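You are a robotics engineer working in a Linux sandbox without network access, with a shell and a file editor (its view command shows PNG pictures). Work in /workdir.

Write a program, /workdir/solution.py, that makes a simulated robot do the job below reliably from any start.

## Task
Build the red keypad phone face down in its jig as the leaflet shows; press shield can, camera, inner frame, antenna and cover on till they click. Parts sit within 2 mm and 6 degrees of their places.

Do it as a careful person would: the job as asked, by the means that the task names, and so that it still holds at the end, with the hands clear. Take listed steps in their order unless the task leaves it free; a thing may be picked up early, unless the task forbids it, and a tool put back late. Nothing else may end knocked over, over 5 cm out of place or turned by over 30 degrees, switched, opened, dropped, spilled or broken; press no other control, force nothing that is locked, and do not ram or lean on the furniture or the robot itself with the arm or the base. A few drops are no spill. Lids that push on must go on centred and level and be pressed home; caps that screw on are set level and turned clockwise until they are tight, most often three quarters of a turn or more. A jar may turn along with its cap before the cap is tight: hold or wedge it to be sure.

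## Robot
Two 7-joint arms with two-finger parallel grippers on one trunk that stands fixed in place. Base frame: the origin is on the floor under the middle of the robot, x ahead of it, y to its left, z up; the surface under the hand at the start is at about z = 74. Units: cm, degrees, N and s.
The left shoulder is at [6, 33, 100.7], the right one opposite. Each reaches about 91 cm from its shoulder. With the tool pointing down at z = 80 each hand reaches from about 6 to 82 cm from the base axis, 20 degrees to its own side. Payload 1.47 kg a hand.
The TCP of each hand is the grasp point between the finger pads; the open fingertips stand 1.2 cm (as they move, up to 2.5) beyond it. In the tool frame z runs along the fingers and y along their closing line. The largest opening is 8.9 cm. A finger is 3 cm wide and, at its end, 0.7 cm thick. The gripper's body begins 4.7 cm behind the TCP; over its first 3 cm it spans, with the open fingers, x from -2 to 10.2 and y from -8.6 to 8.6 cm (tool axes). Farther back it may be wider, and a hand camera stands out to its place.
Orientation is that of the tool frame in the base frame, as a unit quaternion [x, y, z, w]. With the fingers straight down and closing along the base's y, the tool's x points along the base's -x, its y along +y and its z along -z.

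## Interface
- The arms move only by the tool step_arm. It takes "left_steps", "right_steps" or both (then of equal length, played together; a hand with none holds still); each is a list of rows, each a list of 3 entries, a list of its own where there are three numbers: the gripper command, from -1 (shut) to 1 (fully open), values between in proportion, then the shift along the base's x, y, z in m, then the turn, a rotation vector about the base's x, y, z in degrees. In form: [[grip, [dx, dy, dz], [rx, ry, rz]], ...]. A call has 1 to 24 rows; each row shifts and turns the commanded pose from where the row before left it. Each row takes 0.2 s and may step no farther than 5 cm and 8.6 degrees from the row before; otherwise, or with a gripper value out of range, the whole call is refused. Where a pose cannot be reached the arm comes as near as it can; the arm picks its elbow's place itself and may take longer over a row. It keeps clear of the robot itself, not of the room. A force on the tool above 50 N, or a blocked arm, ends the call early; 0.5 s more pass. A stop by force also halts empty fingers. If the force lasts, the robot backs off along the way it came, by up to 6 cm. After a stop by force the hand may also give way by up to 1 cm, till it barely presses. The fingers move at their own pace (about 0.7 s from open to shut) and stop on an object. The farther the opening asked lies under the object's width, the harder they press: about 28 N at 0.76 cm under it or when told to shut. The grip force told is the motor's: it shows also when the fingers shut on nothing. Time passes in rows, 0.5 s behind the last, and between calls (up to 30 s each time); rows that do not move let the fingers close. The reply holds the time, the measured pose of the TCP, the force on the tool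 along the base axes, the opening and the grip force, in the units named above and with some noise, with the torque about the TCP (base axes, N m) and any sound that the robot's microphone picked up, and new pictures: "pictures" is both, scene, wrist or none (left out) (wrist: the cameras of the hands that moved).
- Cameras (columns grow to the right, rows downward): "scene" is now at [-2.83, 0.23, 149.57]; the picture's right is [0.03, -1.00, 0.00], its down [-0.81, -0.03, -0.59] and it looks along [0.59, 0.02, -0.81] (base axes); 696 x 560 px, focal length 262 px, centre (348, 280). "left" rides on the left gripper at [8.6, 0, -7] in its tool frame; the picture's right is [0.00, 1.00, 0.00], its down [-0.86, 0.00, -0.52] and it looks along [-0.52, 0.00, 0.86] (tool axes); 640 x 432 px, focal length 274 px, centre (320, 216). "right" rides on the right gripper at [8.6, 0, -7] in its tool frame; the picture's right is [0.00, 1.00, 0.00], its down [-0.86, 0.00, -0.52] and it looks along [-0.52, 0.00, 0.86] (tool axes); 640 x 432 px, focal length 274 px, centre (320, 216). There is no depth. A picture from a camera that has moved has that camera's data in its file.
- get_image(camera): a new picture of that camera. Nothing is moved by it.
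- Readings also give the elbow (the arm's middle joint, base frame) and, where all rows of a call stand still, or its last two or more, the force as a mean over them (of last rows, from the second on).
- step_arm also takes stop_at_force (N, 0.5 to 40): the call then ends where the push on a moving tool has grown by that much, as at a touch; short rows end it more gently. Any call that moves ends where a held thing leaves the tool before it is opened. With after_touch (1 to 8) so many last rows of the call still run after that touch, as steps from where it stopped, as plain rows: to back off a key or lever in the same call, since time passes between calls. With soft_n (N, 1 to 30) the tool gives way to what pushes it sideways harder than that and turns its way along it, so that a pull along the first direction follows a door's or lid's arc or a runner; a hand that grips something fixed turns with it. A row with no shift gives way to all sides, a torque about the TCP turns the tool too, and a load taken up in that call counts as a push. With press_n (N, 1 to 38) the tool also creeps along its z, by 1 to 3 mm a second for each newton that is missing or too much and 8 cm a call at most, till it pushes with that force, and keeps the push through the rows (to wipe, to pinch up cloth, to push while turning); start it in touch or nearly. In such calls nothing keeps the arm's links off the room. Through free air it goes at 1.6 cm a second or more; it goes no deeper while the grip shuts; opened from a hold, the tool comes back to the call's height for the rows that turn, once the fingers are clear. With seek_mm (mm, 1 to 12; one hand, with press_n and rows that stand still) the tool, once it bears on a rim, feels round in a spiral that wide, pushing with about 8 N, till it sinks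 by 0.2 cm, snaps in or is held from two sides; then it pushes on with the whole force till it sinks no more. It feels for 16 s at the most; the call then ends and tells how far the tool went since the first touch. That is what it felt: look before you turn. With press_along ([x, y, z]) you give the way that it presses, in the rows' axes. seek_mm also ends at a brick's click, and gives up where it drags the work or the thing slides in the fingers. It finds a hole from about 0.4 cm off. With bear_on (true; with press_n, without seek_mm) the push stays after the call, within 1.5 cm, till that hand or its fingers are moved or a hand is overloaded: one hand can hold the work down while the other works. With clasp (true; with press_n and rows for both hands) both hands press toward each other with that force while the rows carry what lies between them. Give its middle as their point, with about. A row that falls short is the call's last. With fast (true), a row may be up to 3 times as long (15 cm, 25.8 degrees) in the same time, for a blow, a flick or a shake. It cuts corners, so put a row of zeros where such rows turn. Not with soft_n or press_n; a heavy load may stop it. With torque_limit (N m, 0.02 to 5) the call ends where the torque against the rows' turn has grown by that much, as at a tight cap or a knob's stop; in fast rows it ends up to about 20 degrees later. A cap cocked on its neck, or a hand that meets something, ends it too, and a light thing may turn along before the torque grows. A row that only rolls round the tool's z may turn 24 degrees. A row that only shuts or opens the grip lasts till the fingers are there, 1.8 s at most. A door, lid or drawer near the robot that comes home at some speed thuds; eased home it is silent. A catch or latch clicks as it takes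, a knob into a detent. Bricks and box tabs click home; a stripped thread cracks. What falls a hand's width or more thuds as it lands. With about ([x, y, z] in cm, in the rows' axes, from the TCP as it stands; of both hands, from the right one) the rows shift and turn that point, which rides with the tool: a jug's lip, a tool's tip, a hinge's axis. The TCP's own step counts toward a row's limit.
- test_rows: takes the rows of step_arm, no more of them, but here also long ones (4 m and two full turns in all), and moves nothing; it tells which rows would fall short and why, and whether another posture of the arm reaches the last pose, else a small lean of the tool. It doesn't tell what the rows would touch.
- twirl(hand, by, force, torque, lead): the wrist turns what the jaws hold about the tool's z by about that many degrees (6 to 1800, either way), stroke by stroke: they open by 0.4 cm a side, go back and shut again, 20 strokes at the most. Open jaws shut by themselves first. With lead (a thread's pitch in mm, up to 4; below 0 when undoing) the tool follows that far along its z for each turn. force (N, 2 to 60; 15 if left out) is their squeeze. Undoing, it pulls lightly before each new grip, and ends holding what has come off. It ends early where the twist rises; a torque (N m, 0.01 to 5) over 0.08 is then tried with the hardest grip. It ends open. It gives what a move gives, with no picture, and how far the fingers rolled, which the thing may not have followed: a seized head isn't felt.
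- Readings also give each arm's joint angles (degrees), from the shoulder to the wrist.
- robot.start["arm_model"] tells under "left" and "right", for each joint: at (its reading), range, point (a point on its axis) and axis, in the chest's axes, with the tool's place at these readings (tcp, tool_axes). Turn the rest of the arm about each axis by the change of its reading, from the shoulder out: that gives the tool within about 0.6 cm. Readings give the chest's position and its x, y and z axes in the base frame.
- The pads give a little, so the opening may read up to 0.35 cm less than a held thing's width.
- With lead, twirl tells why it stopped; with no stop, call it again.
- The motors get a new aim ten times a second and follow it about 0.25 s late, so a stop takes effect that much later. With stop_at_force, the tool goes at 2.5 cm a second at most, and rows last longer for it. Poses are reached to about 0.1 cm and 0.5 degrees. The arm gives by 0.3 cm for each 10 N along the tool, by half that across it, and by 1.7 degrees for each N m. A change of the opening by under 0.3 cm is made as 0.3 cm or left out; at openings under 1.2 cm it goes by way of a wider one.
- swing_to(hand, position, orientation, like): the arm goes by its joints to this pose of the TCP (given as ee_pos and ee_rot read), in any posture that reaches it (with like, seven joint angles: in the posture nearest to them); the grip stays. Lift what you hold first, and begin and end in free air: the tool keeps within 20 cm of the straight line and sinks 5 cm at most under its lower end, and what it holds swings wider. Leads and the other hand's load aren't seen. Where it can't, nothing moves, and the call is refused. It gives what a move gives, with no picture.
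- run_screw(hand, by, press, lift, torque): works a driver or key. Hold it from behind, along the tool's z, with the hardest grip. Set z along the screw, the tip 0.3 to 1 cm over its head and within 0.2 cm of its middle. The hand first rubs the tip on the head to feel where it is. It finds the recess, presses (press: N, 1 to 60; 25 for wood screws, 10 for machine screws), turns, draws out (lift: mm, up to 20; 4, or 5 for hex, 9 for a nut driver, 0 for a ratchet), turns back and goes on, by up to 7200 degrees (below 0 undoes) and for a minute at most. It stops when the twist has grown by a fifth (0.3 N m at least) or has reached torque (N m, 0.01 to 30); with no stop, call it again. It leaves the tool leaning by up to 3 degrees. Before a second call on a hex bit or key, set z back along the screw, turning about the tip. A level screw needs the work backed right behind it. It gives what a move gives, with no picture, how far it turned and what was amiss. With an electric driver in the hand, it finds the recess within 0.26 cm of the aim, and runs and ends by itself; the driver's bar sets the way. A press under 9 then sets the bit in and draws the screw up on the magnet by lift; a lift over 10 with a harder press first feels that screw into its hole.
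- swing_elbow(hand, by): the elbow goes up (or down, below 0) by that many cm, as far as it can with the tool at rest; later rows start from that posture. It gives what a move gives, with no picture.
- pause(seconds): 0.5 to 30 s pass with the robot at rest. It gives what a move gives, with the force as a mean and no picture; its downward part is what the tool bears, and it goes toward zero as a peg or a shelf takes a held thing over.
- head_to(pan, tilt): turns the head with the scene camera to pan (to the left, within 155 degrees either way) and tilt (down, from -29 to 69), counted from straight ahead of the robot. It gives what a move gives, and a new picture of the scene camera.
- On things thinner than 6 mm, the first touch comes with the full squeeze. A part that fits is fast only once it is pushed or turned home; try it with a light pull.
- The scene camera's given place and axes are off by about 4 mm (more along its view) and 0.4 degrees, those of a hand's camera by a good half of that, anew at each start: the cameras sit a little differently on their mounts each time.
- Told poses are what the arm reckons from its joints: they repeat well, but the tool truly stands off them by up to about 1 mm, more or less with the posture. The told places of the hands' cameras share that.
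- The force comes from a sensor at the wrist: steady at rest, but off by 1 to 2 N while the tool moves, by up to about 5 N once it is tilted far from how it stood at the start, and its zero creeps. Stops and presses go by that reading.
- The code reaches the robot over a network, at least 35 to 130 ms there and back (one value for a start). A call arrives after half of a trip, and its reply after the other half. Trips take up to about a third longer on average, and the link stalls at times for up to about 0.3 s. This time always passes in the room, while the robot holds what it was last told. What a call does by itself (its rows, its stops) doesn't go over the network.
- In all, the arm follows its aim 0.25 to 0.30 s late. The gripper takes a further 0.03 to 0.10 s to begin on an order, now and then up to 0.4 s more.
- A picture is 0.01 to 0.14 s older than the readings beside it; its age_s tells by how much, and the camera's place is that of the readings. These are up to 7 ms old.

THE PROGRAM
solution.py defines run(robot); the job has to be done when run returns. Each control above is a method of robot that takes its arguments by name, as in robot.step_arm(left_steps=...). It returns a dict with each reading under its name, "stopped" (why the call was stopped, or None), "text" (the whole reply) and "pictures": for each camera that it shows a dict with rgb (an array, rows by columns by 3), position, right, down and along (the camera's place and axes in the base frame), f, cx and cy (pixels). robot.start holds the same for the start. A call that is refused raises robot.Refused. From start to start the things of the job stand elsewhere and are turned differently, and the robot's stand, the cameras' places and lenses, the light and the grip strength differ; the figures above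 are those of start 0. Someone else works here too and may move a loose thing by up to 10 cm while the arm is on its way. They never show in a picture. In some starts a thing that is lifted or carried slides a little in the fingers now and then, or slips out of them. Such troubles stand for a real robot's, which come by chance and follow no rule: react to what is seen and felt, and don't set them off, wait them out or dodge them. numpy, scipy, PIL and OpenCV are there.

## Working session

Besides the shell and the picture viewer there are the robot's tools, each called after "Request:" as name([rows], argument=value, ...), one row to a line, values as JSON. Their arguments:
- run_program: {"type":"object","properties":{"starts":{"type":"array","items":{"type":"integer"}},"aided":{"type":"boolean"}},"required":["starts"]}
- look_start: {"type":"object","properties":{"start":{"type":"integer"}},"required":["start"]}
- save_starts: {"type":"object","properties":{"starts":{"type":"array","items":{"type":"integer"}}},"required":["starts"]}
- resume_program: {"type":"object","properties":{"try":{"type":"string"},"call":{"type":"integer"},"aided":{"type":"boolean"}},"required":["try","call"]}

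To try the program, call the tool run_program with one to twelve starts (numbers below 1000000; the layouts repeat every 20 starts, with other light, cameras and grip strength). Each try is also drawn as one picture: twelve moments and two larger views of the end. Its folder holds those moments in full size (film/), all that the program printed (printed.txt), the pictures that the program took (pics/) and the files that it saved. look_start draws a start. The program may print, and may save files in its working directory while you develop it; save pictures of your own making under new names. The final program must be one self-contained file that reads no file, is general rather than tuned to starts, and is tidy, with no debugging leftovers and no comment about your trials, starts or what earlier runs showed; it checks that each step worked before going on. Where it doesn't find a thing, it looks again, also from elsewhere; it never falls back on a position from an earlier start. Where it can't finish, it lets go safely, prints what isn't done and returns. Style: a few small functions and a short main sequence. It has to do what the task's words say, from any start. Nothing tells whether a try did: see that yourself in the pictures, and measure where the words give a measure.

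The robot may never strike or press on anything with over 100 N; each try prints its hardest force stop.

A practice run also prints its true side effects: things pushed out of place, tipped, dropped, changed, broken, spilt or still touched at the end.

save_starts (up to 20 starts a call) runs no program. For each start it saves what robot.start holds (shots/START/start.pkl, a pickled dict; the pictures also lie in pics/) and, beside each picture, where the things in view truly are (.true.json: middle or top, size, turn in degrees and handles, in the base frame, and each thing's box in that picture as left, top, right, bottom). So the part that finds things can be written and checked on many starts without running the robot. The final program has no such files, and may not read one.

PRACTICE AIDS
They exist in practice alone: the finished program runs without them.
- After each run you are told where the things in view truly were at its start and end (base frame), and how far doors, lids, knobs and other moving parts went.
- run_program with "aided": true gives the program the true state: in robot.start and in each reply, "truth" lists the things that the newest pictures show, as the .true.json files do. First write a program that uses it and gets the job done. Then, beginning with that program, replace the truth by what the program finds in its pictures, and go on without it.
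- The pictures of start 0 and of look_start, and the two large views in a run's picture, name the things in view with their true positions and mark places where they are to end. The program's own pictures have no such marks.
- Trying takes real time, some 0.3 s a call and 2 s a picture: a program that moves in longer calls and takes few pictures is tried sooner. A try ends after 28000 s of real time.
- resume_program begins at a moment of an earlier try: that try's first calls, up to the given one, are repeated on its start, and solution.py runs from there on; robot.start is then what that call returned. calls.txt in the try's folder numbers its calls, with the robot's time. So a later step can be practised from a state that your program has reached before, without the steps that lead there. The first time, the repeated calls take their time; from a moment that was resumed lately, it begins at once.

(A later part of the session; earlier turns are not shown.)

```bash
cd /workdir && cat src/g_main.py src/f_tbad.py src/f_tput.py
```

```text
def seat(bench, step):
    """Strokes the part until it looks and feels seated, and presses it on if it has to click."""
    hand, before, in_vain = bench.active, None, 0
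    for strokes in range(10):
        off = inspect(bench, step)
        height = touch_top(bench, step, off)
        log('FEEL %.2f' % height)  #dev
        if height < -0.15:
            raise Trouble('it was not felt in its place')
        highest, farthest = (0.18, 0.4) if step.clicks else (0.06, 0.25)
        done = height < highest + min(0.01 * strokes, 0.02) and apart(off, np.eye(4)) < farthest
        if done and step.clicks:
            done = press_home(hand) or (strokes > 0 and height < 0.05)
            height = hand.tip_height() - step.shape.crest - bench.seat_of(step)[2, 3]
            log('after %.2f' % height)  #dev
        if not done:
            in_vain = in_vain + 1 if before is not None and apart(off, before) < 0.12 else 0
            stroke(bench, step, off, in_vain)
        hand.move(raised(hand.place, 1.5), stride=0.7)
        if done:
            hand.phone = raised(hand.phone, np.clip(height / 2, -0.015, 0.015))
            return
        before = off
    raise Trouble('it did not go into its seat')


def lies_at_seat(bench, step, part):
    off = inv(bench.seat_of(step)) @ grasp_for(bench, step, part)[0]
    return np.linalg.norm(off[:2, 3]) < 0.4 and abs(yaw_of(off)) < 8


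def install(bench, step):
    """Fetches a part and seats it. After a mishap it looks for the part again, first under the hand."""
    views, places, bench.bad_places = bench.first_views, [], []
    for hand in bench.hands:
        hand.heard = ''
    for _ in range(12):
        try:
            part = find(bench, step, bench.candidates(step.shape, views))
            again = times_at(part, places)
            places.append(part)
            if again % 2 or not lies_at_seat(bench, step, part):
                if tilt_of(part) > 6 or apart(part, places[0]) > 1 or again > 1:
                    part = find(bench, step, [rescue(bench, step, part, home=places[0])])
                put(bench.active, step, aim(bench, step, pick(bench, step, part)))
            seat(bench, step)
            bench.seats[step.name] = bench.seats[step.base] @ flat(step.seat)
            return
        except Trouble as trouble:
            print(f'{step.name}: {trouble}')
            log('TROUBLE', trouble)  #dev
            bench.active.let_go()
            views = bench.stereo(flat((*bench.active.place[:2, 3], TABLE + 12)))
    raise Trouble('it could not be put in')


def leave(bench):
    """Lets go, slides the job board back if it was drawn near, and takes the hands away."""
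    for hand in bench.hands:
        hand.let_go()
    if bench.drawn_from:
        slide_board(bench, bench.active.phone, bench.drawn_from)
    for hand in bench.hands:
        hand.park()


def run(robot):
    robot = Spy(robot)  #dev
    bench, to_do = Bench(robot), list(STEPS)
    try:
        find_phone(bench)
        while to_do:
            log('=====', to_do[0].name, round(time.time() - DEV['t0']))  #dev
            install(bench, to_do[0])
            to_do.pop(0)
        print('The phone is built.')
    except (Trouble, robot.Refused) as trouble:
        print(f'Stopped at the {to_do[0].name}: {trouble}. Not put in:', ', '.join(step.name for step in to_do))
    try:
        leave(bench)
    except (Trouble, robot.Refused) as trouble:
        print(f'The work place could not be left tidy: {trouble}')


# ---------------------------------------------------------------- parts that lie badly

TUMBLERS = ('earpiece', 'shield can', 'motor', 'antenna', 'loudspeaker')
SOCKET = (4.1, 0.45, 0.3)    # where the jaws can take the main board's camera socket


def way_off_mat(phone, place):
    """How far a place lies beyond the mat's nearest edge, and the yaw that points out over that edge."""
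    at = (inv(phone) @ place)[:2, 3] - MAT_MIDDLE
    axis = np.argmax(np.abs(at) - MAT_SIZE / 2)
    return abs(at[axis]) - MAT_SIZE[axis] / 2, yaw_of(phone) + 90 * axis + 180 * (at[axis] < 0)


def is_over_jig(phone, place):
    return (np.abs(inv(phone) @ place)[:2, 3] < (7.5, JIG_WIDTH / 2)).all()


def times_at(place, places):
    return sum(apart(place, other) < 1.2 for other in places)


def crowding(views, place, width):
    """How little bare mat there is under the fingers that take a thing of this width, from 0 to 1."""
    return max(clutter(views, place @ pose((0, y * (width / 2 + 0.8), 0)), (1.7, 0.5)) for y in (-1, 1))


def free_spot(bench, step, part):
    """A place on the mat in front of the jig with room for the part and the fingers."""
    def cost(spot):
        return round(10 * clutter(views, spot, shape.size / 2 + 0.1) + clutter(views, spot, shape.size / 2 + 1.8)
                     + 3 * crowding(views, spot @ flat((0, 0, 0), step.turn), width_of(step))
                     + times_at(spot, bench.bad_places), 2)

    phone, shape = bench.active.phone, step.shape
    views = [view.behind([(shape, part)]) for view in bench.stereo(flat(phone[:3, 3] + (-14, 0, 10)))]
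    return min((flat((*(phone @ pose((x, y, 0)))[:2, 3], MAT_TOP - shape.low[2]))
                for x in (-13.8, -11, -17) for y in sorted(np.arange(-6, 6.1, 1.5), key=abs)), key=cost)


def lay_down(hand, held, spot, turn):
    """Carries the part to the spot with the hand turned so, and sets it down."""
    target = pose(spot[:3, 3] - apply(turn, held[:3, 3])) @ turn
    log('   lay at', fmt(inv(hand.phone) @ spot))  #dev
    hand.travel(raised(target, 5))
    hand.move(raised(target, 2.5))
    hand.let_go(slack=1.0)
    return spot


def stand_up(bench, step, camera, on_mat):
    """Takes the camera with a corner of the fingers and sets it down at a free spot, which it returns.
    One that lies on the mat is tipped back onto its base on the way."""
    hand, middle = bench.active, flat(apply(camera, np.array([0, 0, -0.15])))
    spot = free_spot(bench, step, camera)
    yaw = np.degrees(np.arctan2(camera[1, 2], camera[0, 2])) if on_mat else way_off_mat(hand.phone, camera)[1]
    grasp = middle @ flat((0, 0, finger_length(1.2) - 0.3), yaw + 180) @ pose((-0.8, 0, 0))
    tip_it = on_mat and (inv(hand.phone) @ camera)[0, 3] < 5
    if not tip_it:
        grasp = min(grasp, grasp @ flat((0, 0, 0), 180), key=hand.strain)
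    hand.opening = 2.6
    hand.travel(raised(grasp, 2))
    if hand.lower(grasp):
        hand.move(raised(hand.place, 0.08))
    log('   camera reach', fmt(inv(grasp) @ hand.place))  #dev
    held = inv(hand.place) @ middle
    hand.lift(0.85, slack=0.85)
    turn = flat((0, 0, 0), 90 * hand.sign) @ pose(turn=(0, 62, 0)) if tip_it else np.eye(4)
    log('   tipped', tip_it)  #dev
    return lay_down(hand, held, spot, turn)


def shove(hand, shape, part, path):
    """Pushes a part along a path of poses that point ahead. Returns where the part should be then.
    It uses the narrow side of the shut fingertips, whose edge is sharp enough for a card."""
    edge = apply(inv(path[0]) @ part, shape.points[shape.index == 0])
    rear = min(edge[np.abs(edge[:, 1]) < FINGERTIPS[1] + 0.2], key=lambda point: point[0])
    position = (rear[0] - FINGERTIPS[0] - 0.5, 0, rear[2] + finger_length(0) - 0.4)
    behind = min((flat(position, flip) for flip in (0, 180)),
                 key=lambda behind: hand.strain(path[0] @ behind) + hand.strain(path[-1] @ behind))
    hand.opening = 0
    hand.travel(raised(path[0] @ behind, 3.6))
    touched, push = hand.lower(path[0] @ behind), {'stop_at_force': 4}
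    height = (hand.place - path[0] @ behind)[2, 3]
    log('SHOVE', fmt(inv(hand.phone) @ path[0]), fmt(inv(path[0]) @ path[-1]), touched, '%.2f' % height)  #dev
    if touched and shape.is_thin:
        hand.move(hand.place, rest=3, press_n=2)
        push = {'stop_at_force': 20, 'press_n': 2}
    elif touched:
        hand.move(raised(hand.place, 0.1))
    if height < 0.5:
        targets = [at_least(place @ pose((0.4, 0, 0)) @ behind, hand.place[2, 3]) for place in path]
        hand.move(*targets, stride=0.2, **push)
    log('   shoved', fmt(inv(path[-1] @ pose((0.4, 0, 0)) @ behind) @ hand.place))  #dev
    moved = hand.place @ inv(behind) @ pose((-0.4, 0, 0)) @ inv(path[0]) @ part
    hand.move(raised(hand.place, 1.5), stride=0.7)
    return moved


def ways_out(shape, part, views):
    """Short paths that may free a part, the best first: downhill, towards bare mat, with room for the fingers."""
    def hindrance(way):
        long, wide = np.abs(apply(inv(way) @ part, shape.points)[:, :2]).max(axis=0)
        ahead = clutter(views, way @ pose((long + 1.5, 0, 0)), (1.5, wide))
        return ahead + clutter(views, way @ pose((-long - 2, 0, 0)), FINGERTIPS) - 6 * way[:3, 0] @ part[:3, 2]

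    ways = [flat(part[:3, 3], yaw_of(part) + turn) for turn in range(0, 360, 45)]
    return [[way, way @ pose((2.5, 0, 0))] for way in sorted(ways, key=hindrance)]


def arc(at, heading, length, turn):
    """Places and headings along an arc, as complex numbers."""
    count = 1 + int(abs(length) / 0.38)
    headings = heading * np.exp(1j * np.radians(turn) * np.arange(count + 1) / count)
    return np.array([at + (np.cumsum(headings) - heading) * length / count, headings])


def routes(at, heading):
    """Ways for a card to the mat's edges: some way sideways, then lengthwise and turning square to the edge.
    Places are counted from the mat's middle."""
    for shift, end, way in product(range(-20, 21), (1j, -1j), (0, -90)):
        sideways = arc(at, heading * np.sign(shift), abs(shift), 0)[:, :99 * abs(shift)]
        turn = -np.angle(heading, deg=True) % 90 + way
        bent = arc(at + shift * heading, heading * end, abs(turn) / 9, turn)
        place, ahead = bent[:, -1]
        to_go = np.abs((ahead.real, ahead.imag)) @ MAT_SIZE / 2 - 0.2 - (place / ahead).real
        if to_go > 0 and all(abs(at.real) < MAT_SIZE[0] / 2 and abs(at.imag) < MAT_SIZE[1] / 2 for at in bent[0]):
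            yield sideways, np.c_[bent, arc(place, ahead, to_go, 0)]


def next_push(bench, shape, card):
    """The first stretch of the shortest route that leaves room for the card and the fingers behind it."""
    middle = flat(apply(bench.active.phone, np.r_[MAT_MIDDLE, 0]), yaw_of(bench.active.phone))
    views = [view.behind([(shape, card)]) for view in bench.views + bench.first_views]
    bare = ~is_taken(views, grid_on_mat(middle, MAT_SIZE / 2 - 0.5))
    room = cv2.distanceTransform(bare.astype('u1'), cv2.DIST_L2, 5) / 4

    def poses(leg):
        return [middle @ flat((at.real, at.imag, 0), np.angle(heading, deg=True)) for at, heading in leg.T]

    def tightness(leg, long, wide):
        sections = ((long, wide), (-long, wide), (-long - 3.2, FINGERTIPS[1]))
        outline = [x + 1j * y * half for x, half in sections for y in (-1, 0, 1)]
        spots = (leg[0] + np.outer(outline, leg[1])).ravel()
        cells = np.array([spots.imag, spots.real]) * 4 + np.array(room.shape)[:, None] // 2
        return (np.maximum(0.7 - map_coordinates(room, cells, order=1, mode='nearest'), 0) ** 3).sum()

    def cost(route):
        sideways, lengthwise = route
        stretch = min(hand.stretch(*poses(lengthwise[:, -1:])) for hand in bench.hands)
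        return (200 * (tightness(sideways, *shape.size / 2) + tightness(lengthwise, *shape.size[::-1] / 2))
                + (sideways.size + lengthwise.size) / 5 + 5 * sideways.any() + 10 * max(0, stretch - REACH + 3))

    here = inv(middle) @ card
    best = min(routes(complex(*here[:2, 3]), np.exp(1j * np.radians(yaw_of(here)))), key=cost)
    log('ROUTE', fmt(here), best[0].shape, best[1].shape, np.round(best[1][:, -1], 1), '%.1f' % cost(best)); show_route(room, best)  #dev
    return poses(best[0 if best[0].any() else 1][:, :32])


def slide_out(bench, step, card):
    """Pushes the card till one end stands out over the mat's edge. Returns its pose, and where the jaws can take it."""
    shape = step.shape
    for _ in range(7):
        beyond, outward = way_off_mat(bench.active.phone, card)
        askew = (outward - yaw_of(card)) % 180 - 90
        if beyond > -0.55 and abs(askew) < 25:
            return card, flat(card[:3, 3], outward - askew) @ pose((1.75 - beyond, 0, 0))
        card = find(bench, step, [shove(bench.active, shape, card, next_push(bench, shape, card))])
    raise Trouble('it could not be pushed to the edge of the mat')


def rough_grasps(shape, part, views):
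    """Ways to take a part that lies anyhow: the middle between the edges that the jaws meet, and the width there.
    Those with bare mat under the fingers and with both edges at one height come first."""
    ways = []
    for turn in range(0, 180, 90 if shape.symmetry else 30):
        long, wide = shape.size[::-1] if turn == 90 else shape.size
        turned = part @ flat((0, 0, 0), turn)
        across = turned[:3, 1]
        yaw, roll = np.degrees((np.arctan2(-across[0], across[1]), np.arcsin(across[2])))
        for shift in np.linspace(-1, 1, 5):
            along = shift * max(long / 2 - 0.5, 1.2)
            height = part[2, 3] + max(turned[2, 0] * np.clip((along - 1.1, along + 1.1), -long / 2, long / 2))
            place = flat((*(turned @ pose((along, 0, 0)))[:2, 3], height), yaw) @ pose(turn=(roll, 0, 0))
            cost = crowding(views, place, wide) - 0.1 * min(height - MAT_TOP, 0.6) + abs(roll) / 50 + 0.06 * abs(shift)
            if wide < WIDEST - 0.7 and abs(roll) < 28:
                ways.append((cost, place, wide))
    return [way[1:] for way in sorted(ways, key=lambda way: way[0])]


def rescue(bench, step, part, home):
    """Takes a dropped part wherever the fingers can reach down beside it, and sets it down at a spot that it returns.
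    Where they cannot, or have tried in vain, it is pushed on a little, each time in another way.
    Main board and SIM card are too thin to be pinched off the mat, so they go back on their stands at home."""
    shape, views, in_vain = step.shape, bench.views, times_at(part, bench.bad_places)
    bench.bad_places.append(part)
    if in_vain % 2:
        ways = []
    elif step.name == 'main board':
        ways = [(part @ flat(SOCKET, 90), 1.45)]
    elif step.name == 'sim card' and part[2, 3] < MAT_TOP + 0.25 and tilt_of(part) < 6:
        part, beside = slide_out(bench, step, part)
        ways = [(beside, shape.size[0])]
    else:
        ways = rough_grasps(shape, part, views)[in_vain // 2:][:5]
    hand, spot = bench.active, home if shape.is_thin or not ways else free_spot(bench, step, part)
    for place, width in ways:
        grasp = min((place @ flat((0, 0, finger_length(width)), flip) for flip in (0, 180)), key=hand.strain)
        hand.opening = width + 0.7
        hand.travel(raised(grasp, 2.5))
        hand.move(grasp @ pose((0, 0, 1.2)), grasp @ pose((0, 0, 0.8)))
        hand.lower(grasp @ pose((0, 0, -0.55)))
        log('  reach', fmt(inv(part) @ place), '%.2f' % (inv(grasp) @ hand.place)[2, 3])  #dev
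        if (inv(grasp) @ hand.place)[2, 3] < -LEAST_DEPTH - 0.05:
            held = inv(hand.place) @ part
            hand.lift(width)
            turns = [flat((0, 0, 0), yaw_of(spot) - yaw_of(held) + flip) for flip in (0, 180)]
            return lay_down(hand, held, spot, min(turns, key=lambda turn: hand.strain(pose(spot[:3, 3]) @ turn)))
    shove(hand, shape, part, ways_out(shape, part, views)[in_vain // 2 % 8])
    raise Trouble('the fingers could not get hold of it')


def is_upside_down(bench, step, part):
    """The hollow shield can shows its holes from within as well, but then they lie flat on the mat."""
    return step.name == 'shield can' and way_off_mat(bench.active.phone, part)[0] < -1 and part[2, 3] < MAT_TOP + 0.15


def tumbled(step):
    """The step as it is for a small part that lies with its length along x: on its back, and on its flank."""
    (short, long), high, colour = sorted(step.shape.size), -step.shape.low[2], step.shape.patches[0][1]
    back, flank = copy.copy(step), copy.copy(step)
    outline = box(0, 0, long, short, 0.1) if step.shape.symmetry else disc(0, 0, long)
    back.shape = Shape(patch(outline, colour, 0, high), symmetry=step.shape.symmetry and 180)
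    flank.shape = Shape(patch(box(0, 0, long, high), colour, 0, short), symmetry=180)
    back.turn = flank.turn = 90
    return back, flank


def roll_over(hand, shape, part):
    """Gives a part that lies along x a quarter turn: a corner of the fingers takes it as the hand
    leans far over, and sets it down as the hand leans back."""
    def corner_at(x, z, lean):
        return (flat((*part[:2, 3], MAT_TOP), 90 * hand.sign) @ pose((x, 0, z), (0, lean, 0))
                @ pose((-FINGERTIPS[0], 0, finger_length(shape.size[0]))))

    hand.opening = shape.size[0] + 1.2
    hand.travel(corner_at(-0.2, 2.5, 60))
    hand.lower(corner_at(-0.2, -0.3, 60))
    log('   roll', fmt(inv(corner_at(-0.2, 0, 60)) @ hand.place))  #dev
    hand.move(raised(hand.place, 0.05))
    hand.lift(shape.size[0], slack=0.3)
    hand.travel(corner_at(-shape.low[2] / 2, 3.3, -31))
    hand.let_go(slack=1.2)


def turn_up(bench, step, lying, part):
    """Rolls a part that has tumbled over at a free spot until its top shows. Returns its pose."""
    spot, hand = rescue(bench, lying, part, part), bench.active
    for _ in range(4):
        roll_over(bench.use(hand), lying.shape, spot)
        part = measure(bench, step, spot)
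        if part is not None and not is_upside_down(bench, step, part):
            return part
    raise Trouble('it could not be turned the right way up')


# ---------------------------------------------------------------- putting it in

RIM = 0.22    # the height of the ribs round a seat


def measure_base(bench, step, views):
    """Measures what the part goes onto again, if the views show enough of it."""
    hand, names = bench.active, list(bench.seats)
    above = [(SHAPES[name], hand.phone @ bench.seats[name]) for name in names[names.index(step.base) + 1:]]
    views = [view.behind(above) for view in views]
    base, share, _ = fit(SHAPES[step.base], hand.phone @ bench.seats[step.base], views, (0.2, 0.2, 0, 0, 0, 1), span=4)
    log('  base', fmt(inv(hand.phone @ bench.seats[step.base]) @ base), '%.2f' % share)  #dev
    if share < 0.6: show('base ' + step.name, SHAPES[step.base], base, views)  #dev
    if share > 0.55:
        hand.phone = base @ inv(bench.seats[step.base])


def aim(bench, step, held):
    """Measures part and seat in the same pictures. Returns the hand's pose that brings them together."""
    shape = step.shape
    views = bench.stereo(raised(bench.seat_of(step) @ inv(held), 2.6))
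    tilt = 2 if shape.size.max() > 4 else 0.7
    spread = (0.15, 0.15, 0.015, tilt, tilt, 1 * bool(shape.symmetry))
    seen, share, _ = fit(shape, held, [views[-1].from_hand()], spread, span=6)
    log('held', fmt(inv(held) @ seen), '%.2f' % share); show('held ' + step.name, shape, seen, [view.from_hand() for view in views])  #dev
    if share > 0.45:
        held = seen
    measure_base(bench, step, [view.behind([(shape, view.hand @ held)]) for view in views])
    return bench.seat_of(step) @ ERR(step) @ inv(held)


def put(hand, step, target):
    """Lowers the part till it or the fingers touch, and lets go.
    The narrow motor would topple off its socket's rim, so it is felt in while it is held."""
    hand.settle(raised(target, 1.1))
    hand.held_width = 0
    hand.feel()
    height = hand.place[2, 3] - target[2, 3]
    log('down', '%.2f' % height, (hand.place - target)[:2, 3])  #dev
    if step.name == 'motor' and height > 0.13:
        hand.move(hand.place, rest=3, press_n=8, seek_mm=3)
        log('SEEK', (hand.place - target)[:3, 3])  #dev
    elif height > 0.18:
        hand.settle(raised(target, height + 0.06))
    else:
        hand.move(raised(hand.place, 0.03))
    hand.let_go(slack=0.4)


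def inspect(bench, step):
    """The part's pose in the frame of its seat. It may lie level or hang on the seat's rim by any side."""
    shape, seat = step.shape, bench.seat_of(step)
    views = bench.stereo(raised(seat, 5))
    pitch, roll = np.degrees(RIM / shape.size)
    starts = [raised(seat, 0.03), raised(seat, RIM)]
    starts += [seat @ pose((0, 0, RIM / 2 + shape.low[2]), turn) @ pose((0, 0, -shape.low[2]))
               for turn in ((roll, 0, 0), (-roll, 0, 0), (0, pitch, 0), (0, -pitch, 0))]
    spread = (0.3, 0.3, 0.12, max(2, roll / 4), max(2, pitch / 4), 4 * bool(shape.symmetry))
    part, share, _ = max((fit(shape, start, views, spread, span=8) for start in starts),
                         key=lambda result: result[1] - 0.004 * tilt_of(result[0]))
    show('seat ' + step.name, shape, part, views)  #dev
    if step.name not in ('inner frame', 'cover'):
        measure_base(bench, step, [view.behind([(shape, part)]) for view in views])
    log('LOOK', fmt(inv(bench.seat_of(step)) @ part), '%.2f' % share, truth(step.name))  #dev
    if share < 0.45:
        raise Trouble('it was not seen in its place')
    return inv(bench.seat_of(step)) @ part


def touch_top(bench, step, off, spot=(0, 0)):
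    """Sets the shut fingertips on the part, and tells how far it stands above its seat there."""
    hand, seat, crest = bench.active, bench.seat_of(step), step.shape.crest
    hand.opening = 0
    top = flat(apply(seat @ off, np.r_[spot, crest]) + (0, 0, finger_length(0)))
    hand.move(raised(hand.place, 1), raised(top, 2), raised(top, 0.6), rest=2)
    return hand.feel() - crest - seat[2, 3]


def stroke(bench, step, off, in_vain):
    """Draws the part with the fingertips to its seat and on towards where it dips in.
    After strokes that were in vain it is drawn harder and by its high end, and then also in other directions."""
    hand, shape = bench.active, step.shape
    rise = off[2, :2] * shape.size
    if in_vain and np.linalg.norm(rise) > 0.1:
        touch_top(bench, step, off, np.maximum(shape.size / 2 + 0.3 - FINGERTIPS, 0) * rise / np.linalg.norm(rise))
    way = -(apply(off, np.array([0, 0, shape.low[2]]))[:2] + 0.5 * rise)
    way = flat((0, 0, 0), (0, 0, 90, -90, 180)[in_vain % 5])[:3, :2] @ way * (1 + 0.25 / np.linalg.norm(way))
    force = 4 if shape.is_thin else 4 + 4 * min(in_vain, 2)
    hand.move(pose(way) @ hand.place @ flat((0, 0, 0), -yaw_of(off)), stride=0.05, rest=2, press_n=force)
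    log('STROKE', in_vain, way[:2], '%.2f' % (hand.tip_height() - shape.crest - bench.seat_of(step)[2, 3]))  #dev


def press_home(hand):
    """Presses straight down, harder and harder, and tells whether the part was heard to click and to stay."""
    def has_clicked():
        return hand.heard.rfind('snap') > hand.heard.rfind('pop')

    for force in (10, 20, 28, 35):
        if not has_clicked():
            hand.press(force)
            log('press', force, '%.2f' % hand.tip_height())  #dev
    hand.press(4)
    return has_clicked()
```

```bash
cd /workdir && cat src/e_bench.py src/f_steps.py; cat build.py ed.py lg.py
```

```text
# ---------------------------------------------------------------- the leaflet


class Step:
    """A part's top goes to seat in the frame of its base. The jaws take it turned by turn,
    off its middle by offset, and with their tips depth under its top."""

    def __init__(self, name, base, seat, depth, turn=0, offset=(0, 0), clicks=False):
        self.name, self.shape, self.base, self.seat, self.clicks = name, SHAPES[name], base, seat, clicks
        self.depth, self.turn, self.offset = depth, turn, offset


STEPS = [Step('keymat', 'shell', (-2.9, 0, 0.27), 0.45),
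         Step('screen', 'shell', (2.1, 0, 0.32), 0.45, turn=90),
         Step('earpiece', 'shell', (5.22, 0, 0.39), 0.42),
         Step('main board', 'shell', (0, 0, 0.52), 0.48),
         Step('shield can', 'main board', (-3.8, 0, 0.3), 0.42, clicks=True),
         Step('camera', 'main board', (4.1, 0, 0.59), 0.44, clicks=True),
         Step('sim card', 'main board', (0.8, 0, 0.07), 0.45),
         Step('motor', 'main board', (3.9, -1.7, 0.61), 0.45, turn=90, offset=(0, -0.6)),
         Step('inner frame', 'main board', (0, 0, 0.49), 0.42, clicks=True),
         Step('antenna', 'inner frame', (5.36, -0.36, 0.46), 0.45, clicks=True),
         Step('loudspeaker', 'inner frame', (-4.4, 0.4, 0.45), 0.42),
         Step('battery', 'inner frame', (-0.03, 0, 0.52), 0.42),
         Step('cover', 'inner frame', (0, 0, 0.73), 0.8, clicks=True)]


# ---------------------------------------------------------------- the work place

MAT_MIDDLE, MAT_SIZE = np.array([-4, 0]), np.array([32, 68])    # in the phone's frame
JIG_WIDTH = 7.8
SURVEYS = ([(-10, 19), (5, 19), (-10, -19), (5, -19)],
           [(-14, 5), (-3, 31), (9, 10), (-14, -5), (-3, -31), (9, -10)])


class Bench:
    """The two hands, the mat, where the parts lay at first, and where those in the phone now sit."""

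    def __init__(self, robot):
        self.robot, self.hands, self.active = robot, (Hand(robot, 'left'), Hand(robot, 'right')), None
        self.seats, self.drawn_from, self.bad_places = {'shell': np.eye(4)}, None, []

    def take_stock(self):
        for hand in self.hands:
            hand.park()
        self.mat = look_for_mat(self.robot)
        self.views = self.first_views = self.survey(SURVEYS[0])
        self.stands = {name: place for name, shape in SHAPES.items() if name != 'camera'
                       for place in self.candidates(shape, self.views)[:1]}

    def use(self, hand):
        """Gets the other hand out of the way."""
        if self.active not in (None, hand):
            self.active.park()
        self.active = hand
        return hand

    def hand_for(self, *places):
        return self.use(min(self.hands, key=lambda hand: max(hand.stretch(place) for place in places)))

    def seat_of(self, step):
        return self.active.phone @ self.seats[step.base] @ flat(step.seat)

    def survey(self, spots):
        views = []
        for x, y in spots:
            hand = self.use(self.hands[y < 0])
            hand.opening = WIDEST
            hand.travel(flat((min(self.mat[0] + x, 62), self.mat[1] + y, TABLE + 19)))
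            views.append(hand.look())
        return views

    def candidates(self, shape, views):
        """Where the views may show the part. One without a print is not sought where other parts have lain,
        for it looks much like their prints and stands."""
        def is_stand(place):
            return any((np.abs(inv(stand) @ place)[:2, 3] < SHAPES[name].size / 2 + 0.3).all()
                       for name, stand in self.stands.items() if name != 'shell' or 'camera' not in self.seats)

        return [place for place in sightings(shape, views, TABLE + 1.0 - shape.low[2])
                if shape.tones.any() or not is_stand(place)]

    def search(self, shape):
        """Places to look at for a part: from new views, then from elsewhere."""
        for spots in SURVEYS:
            yield from self.candidates(shape, self.survey(spots))[:2]

    def stereo(self, above):
        self.views = self.active.stereo(above, farthest=self.mat[0] + 14)
        return self.views


def look_for_mat(robot):
    for pan, tilt in ((0, 50), (0, 38), (25, 50), (-25, 50)):
        middle = find_mat(View(robot.head_to(pan=pan, tilt=tilt)['pictures']['scene']))
        if middle is not None:
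            return middle
    raise Trouble('the mat was not found')


def calibrate(bench, hand, shell):
    """Measures the empty shell with this hand, and with it how the camera sits on the hand."""
    shape, play, views = SHAPES['shell'], (0.2, 0.2, 0.2, 0.3, 0.3, 0.3), []
    bench.use(hand)
    for x, y, yaw in ((0, 4, 0), (0, -4, 0), (4, 0, 0), (3, 3, 90), (-3, 3, 90)):
        hand.travel(flat(shell[:3, 3] + (x, y * hand.sign, 5.5), yaw * hand.sign))
        views.append(hand.look())
    shell = fit(shape, shell, views, (0.5, 0.5, 0.3, 0, 0, 3), play, span=16)[0]
    hand.opening = 4.6
    hand.travel(raised(shell, 4.2))
    shell[2, 3] = hand.feel(2.5) - shape.high[2]
    hand.move(raised(hand.place, 2))
    for span in (14, 6, 3, 0):
        shell, share, change = fit(shape, shell, views, (0.5, 0.5, 0, 0, 0, 3), play, span)
        hand.mount = hand.mount @ change
        for view in views:
            view.camera = view.told @ hand.mount
        log('cal', hand.side, fmt(shell), '%.2f' % share, fmt(hand.mount))  #dev
    hand.phone, hand.opening = shell, WIDEST
    return share > 0.6


def slide_board(bench, shell, to_x):
    """Takes the jig by its near end and slides the whole job board along x. Returns where the shell is then."""
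    hand, near_end = bench.hand_for(shell), shell @ pose((-5.5, 0, 0))
    grasp = flat((*near_end[:2, 3], MAT_TOP + 0.15 + finger_length(JIG_WIDTH)), yaw_of(shell))
    hand.opening = WIDEST
    hand.travel(raised(grasp, 2))
    hand.lower(grasp)
    hand.squeeze(JIG_WIDTH)
    for _ in range(4):
        if not hand.move(raised(hand.place, 0.1), pose((to_x - shell[0, 3], 0, 0.2)) @ grasp,
                         stride=0.3, stop_at_force=35)['stopped']:
            break
    moved = hand.place @ inv(grasp) @ shell
    hand.let_go(slack=1.1)
    return flat((*moved[:2, 3], shell[2, 3]), yaw_of(moved))


def find_phone(bench):
    """Measures the shell with both hands. If the farther one cannot reach it, the job board is first drawn near."""
    bench.take_stock()
    for shell in chain(bench.candidates(SHAPES['shell'], bench.views)[:2], bench.search(SHAPES['shell'])):
        near, far = sorted(bench.hands, key=lambda hand: hand.stretch(shell))
        if not calibrate(bench, near, shell):
            continue
        too_far = far.stretch(near.phone) - 65
        if too_far > 3:
            bench.drawn_from = near.phone[0, 3]
            shell = slide_board(bench, near.phone, bench.drawn_from - too_far)
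            bench.take_stock()
            calibrate(bench, near, shell)
        if calibrate(bench, far, near.phone):
            return
    raise Trouble('the shell was not found')


# ---------------------------------------------------------------- picking a part up


def width_of(step):
    return step.shape.size[0 if step.turn else 1]


def grasp_for(bench, step, part):
    """One of the part's poses that look the same and the hand's pose in its frame: those that suit the wrist."""
    hand, seat = bench.active, bench.seat_of(step)
    height = finger_length(width_of(step)) - step.depth
    ways = [(part @ flat((0, 0, 0), turn), flat((*step.offset, height), step.turn + flip))
            for turn in range(0, 360, step.shape.symmetry or 10) for flip in (0, 180)]
    return min(ways, key=lambda way: 1.1 * hand.strain(way[0] @ way[1]) + hand.strain(seat @ way[1]))


def pick(bench, step, part):
    """Takes the part, after letting it find its middle between the jaws. Returns its pose in the hand."""
    hand, width = bench.active, width_of(step)
    if tilt_of(part) > 15:
        raise Trouble('it does not lie level')
    part, grasp = grasp_for(bench, step, part)
    hand.opening = width + 0.7
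    hand.travel(raised(part @ grasp, 1.5))
    if hand.lower(part @ grasp):
        log('   TOUCHED', fmt(inv(part @ grasp) @ hand.place))  #dev
        hand.settle(raised(at_least(part @ grasp, hand.place[2, 3]), 0.08), within=0.03, tries=3)
        hand.lower(part @ grasp)
    else:
        hand.settle(part @ grasp, within=0.03, tries=5)
    if hand.tip_height() > part[2, 3] - LEAST_DEPTH:
        raise Trouble('something is in the way of the fingers')
    held = inv(hand.place) @ part
    hand.squeeze(width)
    hand.grip(width + 0.4)
    hand.lift(width)
    return held


def fit_loose(shape, start, views):
    """The pose of a loose part at whatever height and either way round, and the share of edges that agree.
    If it does not seem to lie level, it is tried leaning to every side."""
    def best(starts, span, tilt):
        spread = (0.5, 0.5, 0.5, tilt, tilt, 5 * bool(shape.symmetry))
        return max((fit(shape, start, views, spread, span=span)[:2] for start in starts), key=lambda result: result[1])

    def both_ways(place):
        return [place @ flat((0, 0, 0), turn) for turn in (0, 180)[:1 + (shape.symmetry == 360)]]

    tilt = 4 * (shape.size.max() > 8)
    level = best(both_ways(best([raised(start, z) for z in (-0.4, 0.3)], 10, tilt)[0]), 2, tilt)
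    if level[1] > 0.8:
        return level
    pitch, roll = np.minimum(np.degrees(1 / shape.size), 13)
    leans = [(0, 0, 0)] + [turn for k in (-2, -1, 1, 2) for turn in ((k * roll, 0, 0), (0, k * pitch, 0))]
    leaning = best([place for lean in leans for place in both_ways(start @ pose(turn=lean))], 12, 8)
    for _ in range(2):
        leaning = best(both_ways(leaning[0]), 4, 8)
    return max(level, (leaning[0], leaning[1] - 0.08), key=lambda result: result[1])


def measure(bench, step, rough):
    """Looks closely at a loose part, and follows it if it has been moved. Returns its pose or None.
    A camera that has tumbled, or lies at the mat's edge, is first stood up."""
    shape = step.shape
    for _ in range(6):
        hand = bench.hand_for(rough, bench.seat_of(step))
        above = raised(np.matmul(*grasp_for(bench, step, rough)), 3)
        views = bench.stereo(flat(above[:3, 3]) if step.name == 'camera' else above)
        near = [place for place in bench.candidates(step.shape, views) if apart(place, rough) < 14]
        start = next((place for place in near if apart(place, rough) < 2), rough)
        if step.name == 'camera' and not is_over_jig(hand.phone, start):
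            on_mat = way_off_mat(hand.phone, start)[0] < -1.8
            start, share = fit_block(shape, start, views, on_mat)
            log('block', fmt(start), 'tilt %d' % tilt_of(start), '%.2f' % share, truth(step.name)); show('block', shape, start, views)  #dev
            if share > 0.5 and (tilt_of(start) > 10 or not on_mat):
                rough = stand_up(bench, step, start, on_mat)
                continue
        part, share = fit_loose(shape, start, views)
        log('found', hand.side, fmt(part), 't%d %.2f' % (tilt_of(part), share), truth(step.name)); show('found ' + step.name, shape, part, views)  #dev
        if share > (0.7 if shape is SHAPES['motor'] else 0.57) and tilt_of(part) < 50:
            return part
        if not near or apart(near[0], rough) < 2:
            break
        log('   MOVED', fmt(rough), fmt(near[0]))  #dev
        rough = near[0]
    return None


def find(bench, step, guesses):
    """The part's pose: at one of the guesses, somewhere else, or after turning it the right way up."""
    views = bench.views
    for rough in chain(guesses[:2], bench.search(step.shape)):
        part = measure(bench, step, rough)
        if part is not None and is_upside_down(bench, step, part):
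            return turn_up(bench, step, tumbled(step)[0], part @ flat((0, 0, -step.shape.low[2]), 90))
        if part is not None:
            return part
    views = views + bench.survey(SURVEYS[0])
    for lying in tumbled(step) if step.name in TUMBLERS else ():
        for rough in bench.candidates(lying.shape, views)[:1]:
            part = measure(bench, lying, rough)
            if part is not None:
                return turn_up(bench, step, lying, part)
    raise Trouble('it was not found')
import sys,glob,re
src=''.join(open(f).read() for f in sorted(glob.glob('/workdir/src/[a-%s]_*.py'%(sys.argv[1]))))
if len(sys.argv)>2:
    d=open('/workdir/dv.py').read(); src+='\n'+d[d.index('def overlay'):d.index('def grid')]
    for f in sys.argv[2:]: src+=open(f).read()
else:
    src=''.join(l for l in src.splitlines(True) if not l.rstrip().endswith('#dev')).replace(' @ ERR(step)','')
open('/workdir/solution.py','w').write(src)
def sub(p,a,b):
    s=open(p).read(); assert s.count(a)==1,(p,a,s.count(a)); open(p,'w').write(s.replace(a,b))
def between(p,a,b,new):
    s=open(p).read(); i=s.index(a); j=s.index(b,i) if b else len(s); open(p,'w').write(s[:i]+new+s[j:])
import sys,re,glob
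pat=sys.argv[2] if len(sys.argv)>2 else '.'
for f in sorted(glob.glob('/workdir/runs/%s/log.txt'%sys.argv[1])):
    print('#',f.split('/')[-2])
    for l in open(f):
        if re.search(pat,l):
            l=re.sub(r'\s+',' ',l.strip()).replace('[ ','[').replace(' ]',']').replace(', ',' '); l=re.sub(r'(?<![\d.])0\.(?=\d)','.',l); l=l.replace('-.00','0').replace('.00','0').replace('-.0 ','0 ').replace('|.0 .0 ','|')
            print(l[:150] if len(sys.argv)>3 or '=====' in l else l.split(' ',1)[1][:150])
```

```bash
cd /workdir && for s in 2 8; do echo "=== $s"; cut -c1-170 runs/061_start$s/log.txt | tail -n 75; done
```

```text
=== 2
 163 ===== sim card 464
 167 found right [39.44 -25.04 75.39|0.0 0.0 0.0] t0 0.95 T[39.5, -25.0, 75.3] y0 t0 [75.3, 75.4]
 178 gap 2.49 2.50
 181 DROP [-3.18 -2.95  0.  ]
 181 TROUBLE dropped
 191 found right [45.79 -10.66 75.04|14.8 1.1 -20.9] t14 0.91 T[45.8, -10.6, 75.0] y-21 t16 [74.6, 75.5]
 194   reach [-0.02 -1.13 0.26|-11.2 11.2 89.5] 0.06
 197   reach [-0.02 -0.53 0.26|-11.2 11.2 89.5] 0.23
 200   reach [-0.02 0.07 0.26|-11.2 11.2 89.5] 0.15
 203   reach [-0.01 0.64 0.16|-11.2 11.2 89.5] 0.46
 206   reach [-0.00 1.20 0.01|-11.2 11.2 89.5] 0.45
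 208 SHOVE [-3.15 -4.64 -0.30|0.0 0.0 -65.5] [2.50 0.00 0.00|0.0 0.0 -0.0] True 1.05
 209    shoved [-2.89 -0.04 1.04|0.1 0.1 -0.1]
 210 TROUBLE the fingers could not get hold of it
 220 found right [45.80 -10.65 75.03|15.7 0.7 -20.6] t15 0.89 T[45.8, -10.6, 75.0] y-21 t16 [74.6, 75.5]
 222 SHOVE [-3.15 -4.63 -0.31|0.0 0.0 -65.2] [2.50 -0.00 0.00|0.0 0.0 -0.0] True 1.03
 223    shoved [-2.91 0.05 1.02|0.0 0.2 -0.1]
 224 TROUBLE the fingers could not get hold of it
 234 found right [45.79 -10.65 75.03|15.9 1.5 -20.2] t15 0.90 T[45.8, -10.6, 75.0] y-21 t16 [74.6, 75.5]
 237   reach [-0.02 -0.52 0.28|-12.0 12.0 89.4] 0.23
 240   reach [-0.02 0.08 0.28|-12.0 12.0 89.4] 0.15
 243   reach [-0.01 0.65 0.16|-12.0 12.0 89.4] 0.45
 246   reach [-0.00 1.20 0.01|-12.0 12.0 89.4] 0.45
 249   reach [-1.20 -0.01 -0.03|0.0 -4.3 -0.0] 0.28
 251 SHOVE [-3.16 -4.63 -0.30|-0.0 -0.0 -109.6] [2.50 0.00 0.00|0.0 0.0 0.0] True 0.96
 252    shoved [-2.89 -0.00 0.95|-0.3 -0.1 0.1]
 253 TROUBLE the fingers could not get hold of it
 263 found right [45.81 -10.66 75.01|15.0 1.0 -20.7] t14 0.88 T[45.8, -10.6, 75.0] y-21 t16 [74.6, 75.5]
 265 SHOVE [-3.14 -4.64 -0.33|-0.0 -0.0 -110.3] [2.50 0.00 0.00|0.0 0.0 0.0] True 1.04
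 266    shoved [-2.95 -0.08 1.03|0.4 0.2 -0.2]
 267 TROUBLE the fingers could not get hold of it
 277 found right [45.79 -10.68 75.05|15.5 1.2 -20.4] t15 0.90 T[45.8, -10.6, 75.0] y-21 t16 [74.6, 75.5]
 280   reach [-0.02 0.07 0.27|-11.7 11.7 89.4] 0.13
 283   reach [-0.01 0.64 0.16|-11.7 11.7 89.4] 0.42
 286   reach [-0.00 1.20 0.01|-11.7 11.7 89.4] 0.47
 289   reach [1.19 0.02 0.07|-0.0 -4.0 0.0] 0.03
 292   reach [-1.20 -0.01 -0.03|-0.0 -4.0 0.0] 0.29
 294 SHOVE [-3.15 -4.66 -0.28|-0.0 -0.0 -154.9] [2.50 0.00 0.00|0.0 0.0 -0.0] True 0.97
 295    shoved [2.94 0.10 0.96|-0.3 -0.2 -0.2]
 296 TROUBLE the fingers could not get hold of it
 306 found right [45.80 -10.67 75.02|15.2 1.0 -20.4] t15 0.90 T[45.8, -10.6, 75.0] y-21 t16 [74.6, 75.5]
 308 SHOVE [-3.15 -4.65 -0.32|-0.0 -0.0 -155.0] [2.50 -0.00 0.00|0.0 0.0 0.0] True 1.00
 309    shoved [2.99 -0.05 0.97|-0.1 0.1 -0.1]
 310 TROUBLE the fingers could not get hold of it
 320 found right [45.80 -10.66 75.03|15.4 0.9 -20.2] t15 0.90 T[45.8, -10.6, 75.0] y-21 t16 [74.6, 75.5]
 323   reach [-0.01 0.64 0.16|-11.8 11.8 89.4] 0.47
 326   reach [-0.00 1.20 0.01|-11.8 11.8 89.4] 0.48
 329   reach [-1.20 -0.01 -0.03|-0.0 -3.7 0.0] 0.31
 332   reach [1.20 0.02 0.07|-0.0 -3.7 0.0] 0.07
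 335   reach [-0.00 0.01 0.05|-0.0 -3.7 0.0] 0.27
 337 SHOVE [-3.15 -4.64 -0.31|0.0 0.0 -19.7] [2.50 -0.00 0.00|0.0 0.0 -0.0] True 1.07
 338    shoved [-2.89 -0.05 1.06|-0.2 0.2 -0.2]
 339 TROUBLE the fingers could not get hold of it
 349 found right [45.80 -10.68 75.01|15.3 -0.2 -20.2] t15 0.92 T[45.9, -10.6, 75.0] y-21 t16 [74.6, 75.5]
 351 SHOVE [-3.14 -4.66 -0.32|0.0 0.0 -19.9] [2.50 -0.00 0.00|0.0 0.0 0.0] True 1.11
 352    shoved [-2.89 -0.01 1.10|-0.5 -0.1 0.5]
 353 TROUBLE the fingers could not get hold of it
 363 found right [45.81 -10.67 75.01|15.7 1.6 -20.3] t15 0.90 T[45.9, -10.6, 75.0] y-21 t16 [74.6, 75.5]
 366   reach [-0.00 1.20 0.01|-11.9 11.9 89.4] 0.44
 369   reach [-1.20 -0.01 -0.03|-0.0 -4.5 0.0] 0.33
 372   reach [-0.60 0.00 0.01|-0.0 -4.5 0.0] 0.30
 375   reach [1.19 0.02 0.08|-0.0 -4.5 0.0] 0.07
 378   reach [-0.00 0.01 0.05|-0.0 -4.5 0.0] 0.24
 380 SHOVE [-3.14 -4.65 -0.32|0.0 0.0 160.3] [2.50 0.00 0.00|0.0 0.0 0.0] False -0.02
 381    shoved [1.61 -0.11 0.06|-0.1 -0.2 0.2]
 382 TROUBLE the fingers could not get hold of it
 392 found right [45.04 -10.32 75.24|19.7 7.1 -18.2] t20 0.92 T[45.1, -10.2, 75.2] y-20 t23 [74.6, 75.8]
 394 SHOVE [-3.90 -4.30 -0.10|0.0 0.0 28.3] [2.50 0.00 0.00|0.0 0.0 -0.0] True 0.04
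 396    shoved [-0.76 -0.28 0.11|-0.4 1.4 -0.2]
 397 TROUBLE the fingers could not get hold of it
 407 found right [46.48 -9.83 75.30|19.6 -2.6 5.7] t19 0.92 T[46.5, -9.8, 75.3] y7 t20 [74.8, 75.8]
 409 SHOVE [-2.47 -3.81 -0.03|0.0 0.0 5.2] [2.50 0.00 0.00|0.0 0.0 -0.0] True 0.23
 411    shoved [0.02 0.11 0.09|0.2 -0.1 0.1]
 412 TROUBLE the fingers could not get hold of it
 418 FAILED sim card it could not be put in T[47.4, -10.4, 75.1] y-2 t19 [74.6, 75.5]
=== 8
 322   reach [0.00 0.00 0.00|0.0 0.0 90.0] -0.27
 326 gap 2.21 2.20
 327    lay at [-13.80 0.00 -0.53|0.0 0.0 0.1]
 336 found right [35.54 -6.05 74.87|0.0 0.0 0.9] t0 0.86 T[35.4, -6.0, 74.7] y1 t0 [74.6, 74.9]
 338    TOUCHED [-0.03 0.09 0.11|-0.1 -0.1 -0.1]
 349 gap 2.99 3.00
 350    lay at [5.01 -10.50 -0.06|0.0 0.0 -0.1]
 355 OK shield can
 355 ===== sim card 1110
 359 found right [39.61 -25.05 75.45|0.0 0.0 -0.2] t0 0.92 T[39.5, -25.0, 75.3] y0 t0 [75.3, 75.4]
 375 gap 2.47 2.50
 378 DROP [-1.91 -3.75  0.  ]
 378 TROUBLE dropped
 388 found right [46.73 -10.17 75.20|21.1 -5.2 12.1] t21 0.88 T[46.6, -10.1, 75.2] y14 t22 [74.6, 75.7]
 391   reach [0.05 -1.07 0.35|-16.1 16.1 89.0] -0.09
 394   reach [0.05 -0.47 0.35|-16.1 16.1 89.0] 0.08
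 397   reach [0.05 0.13 0.35|-16.1 16.1 89.0] 0.21
 400   reach [0.03 0.68 0.21|-16.1 16.1 89.0] 0.53
 403   reach [0.00 1.21 0.02|-16.1 16.1 89.0] 0.54
 405 SHOVE [-2.44 -4.14 -0.22|0.0 0.0 -79.0] [2.50 0.00 0.00|0.0 0.0 0.0] True 0.78
 406    shoved [-2.92 -0.06 0.76|0.1 -0.1 -0.1]
 407 TROUBLE the fingers could not get hold of it
 417 found right [46.72 -10.20 75.25|22.2 -4.0 12.6] t22 0.91 T[46.6, -10.1, 75.1] y14 t22 [74.6, 75.7]
 419 SHOVE [-2.45 -4.17 -0.18|0.0 0.0 -78.3] [2.50 -0.00 0.00|0.0 0.0 0.0] True 0.69
 420    shoved [-2.95 0.12 0.68|0.1 0.1 0.2]
 421 TROUBLE the fingers could not get hold of it
 431 found right [46.72 -10.20 75.25|21.3 -4.4 12.2] t21 0.89 T[46.6, -10.1, 75.1] y14 t22 [74.6, 75.7]
 434   reach [0.04 -0.46 0.36|-16.3 16.3 88.9] -0.00
 437   reach [0.04 0.14 0.36|-16.3 16.3 88.9] 0.17
 440   reach [0.03 0.68 0.21|-16.3 16.3 88.9] 0.41
 443   reach [0.00 1.21 0.02|-16.3 16.3 88.9] 0.44
 446   reach [0.01 0.03 0.08|-0.0 6.9 0.0] -0.03
 448 SHOVE [-2.45 -4.17 -0.17|-0.0 -0.0 -123.7] [2.50 0.00 0.00|0.0 0.0 -0.0] True 0.72
 449    shoved [-2.90 -0.01 0.71|0.0 -0.2 -0.0]
 450 TROUBLE the fingers could not get hold of it
 460 found right [46.70 -10.20 75.20|21.9 -4.2 12.6] t22 0.90 T[46.6, -10.1, 75.1] y14 t22 [74.6, 75.7]
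 462 SHOVE [-2.46 -4.17 -0.22|-0.0 -0.0 -123.3] [2.50 0.00 0.00|0.0 0.0 -0.0] True 0.75
 463    shoved [-3.02 0.03 0.74|0.4 -0.1 0.3]
 464 TROUBLE the fingers could not get hold of it
 474 found right [46.72 -10.21 75.22|20.8 -4.6 12.0] t21 0.88 T[46.6, -10.1, 75.1] y14 t22 [74.6, 75.7]
 477   reach [0.04 0.13 0.35|-15.9 15.9 89.0] 0.18
 480   reach [0.03 0.68 0.21|-15.9 15.9 89.0] 0.46
 483   reach [0.00 1.21 0.02|-15.9 15.9 89.0] 0.49
 486   reach [0.01 0.03 0.08|-0.0 7.1 0.0] -0.06
 489   reach [-0.59 0.04 0.12|-0.0 7.1 0.0] 0.03
 491 SHOVE [-2.45 -4.18 -0.21|0.0 0.0 -34.0] [2.50 0.00 0.00|0.0 0.0 0.0] True 1.35
 492    shoved [-2.96 -0.08 1.32|-0.0 0.1 0.2]
 493 TROUBLE the fingers could not get hold of it
 503 found right [46.69 -10.22 75.21|22.3 -4.0 12.8] t22 0.90 T[46.6, -10.2, 75.1] y14 t22 [74.6, 75.7]
 505 SHOVE [-2.48 -4.19 -0.22|0.0 0.0 -33.2] [2.50 0.00 0.00|0.0 0.0 0.0] True 1.33
 506    shoved [-2.85 -0.04 1.31|-0.0 -0.4 -0.2]
 507 TROUBLE the fingers could not get hold of it
 517 found right [46.69 -10.22 75.22|22.3 -3.9 12.8] t22 0.91 T[46.6, -10.2, 75.1] y14 t22 [74.6, 75.7]
 520   reach [0.03 0.69 0.22|-17.0 17.0 88.8] 0.42
 523   reach [0.00 1.21 0.02|-17.0 17.0 88.8] 0.41
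 526   reach [0.01 0.03 0.08|-0.0 6.7 -0.0] 0.06
 529   reach [-0.59 0.04 0.11|-0.0 6.7 -0.0] 0.06
 532   reach [0.60 0.01 0.02|-0.0 6.7 -0.0] 0.07
 534 SHOVE [-2.48 -4.20 -0.20|-0.0 -0.0 -168.2] [2.50 -0.00 0.00|0.0 0.0 0.0] True 0.92
 535    shoved [2.89 -0.02 0.88|-0.1 0.1 0.1]
 536 TROUBLE the fingers could not get hold of it
 546 found right [46.69 -10.23 75.19|21.8 -4.2 12.6] t22 0.90 T[46.6, -10.2, 75.1] y14 t22 [74.6, 75.7]
 548 SHOVE [-2.48 -4.20 -0.24|-0.0 -0.0 -168.4] [2.50 0.00 0.00|0.0 0.0 -0.0] True 1.01
 549    shoved [2.93 0.00 0.91|-0.1 0.0 0.1]
 550 TROUBLE the fingers could not get hold of it
 560 found right [46.68 -10.25 75.25|22.4 -3.5 12.9] t22 0.90 T[46.6, -10.2, 75.1] y14 t22 [74.6, 75.7]
 563   reach [0.00 1.21 0.02|-17.2 17.2 88.8] 0.38
 566   reach [0.01 0.03 0.07|-0.0 6.3 0.0] 0.01
 569   reach [-0.59 0.04 0.10|-0.0 6.3 0.0] 0.07
 572   reach [0.60 0.01 0.01|-0.0 6.3 0.0] 0.07
 575   reach [-1.19 0.04 0.10|-0.0 6.3 0.0] 0.12
 577 SHOVE [-2.49 -4.22 -0.18|0.0 0.0 12.1] [2.50 0.00 0.00|0.0 0.0 0.0] False 0.00
 578    shoved [-2.25 -0.05 0.06|-0.1 -0.2 -0.0]
 579 TROUBLE the fingers could not get hold of it
 585 FAILED sim card  T[46.9, -10.2, 75.1] y9 t21 [74.6, 75.7]
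```

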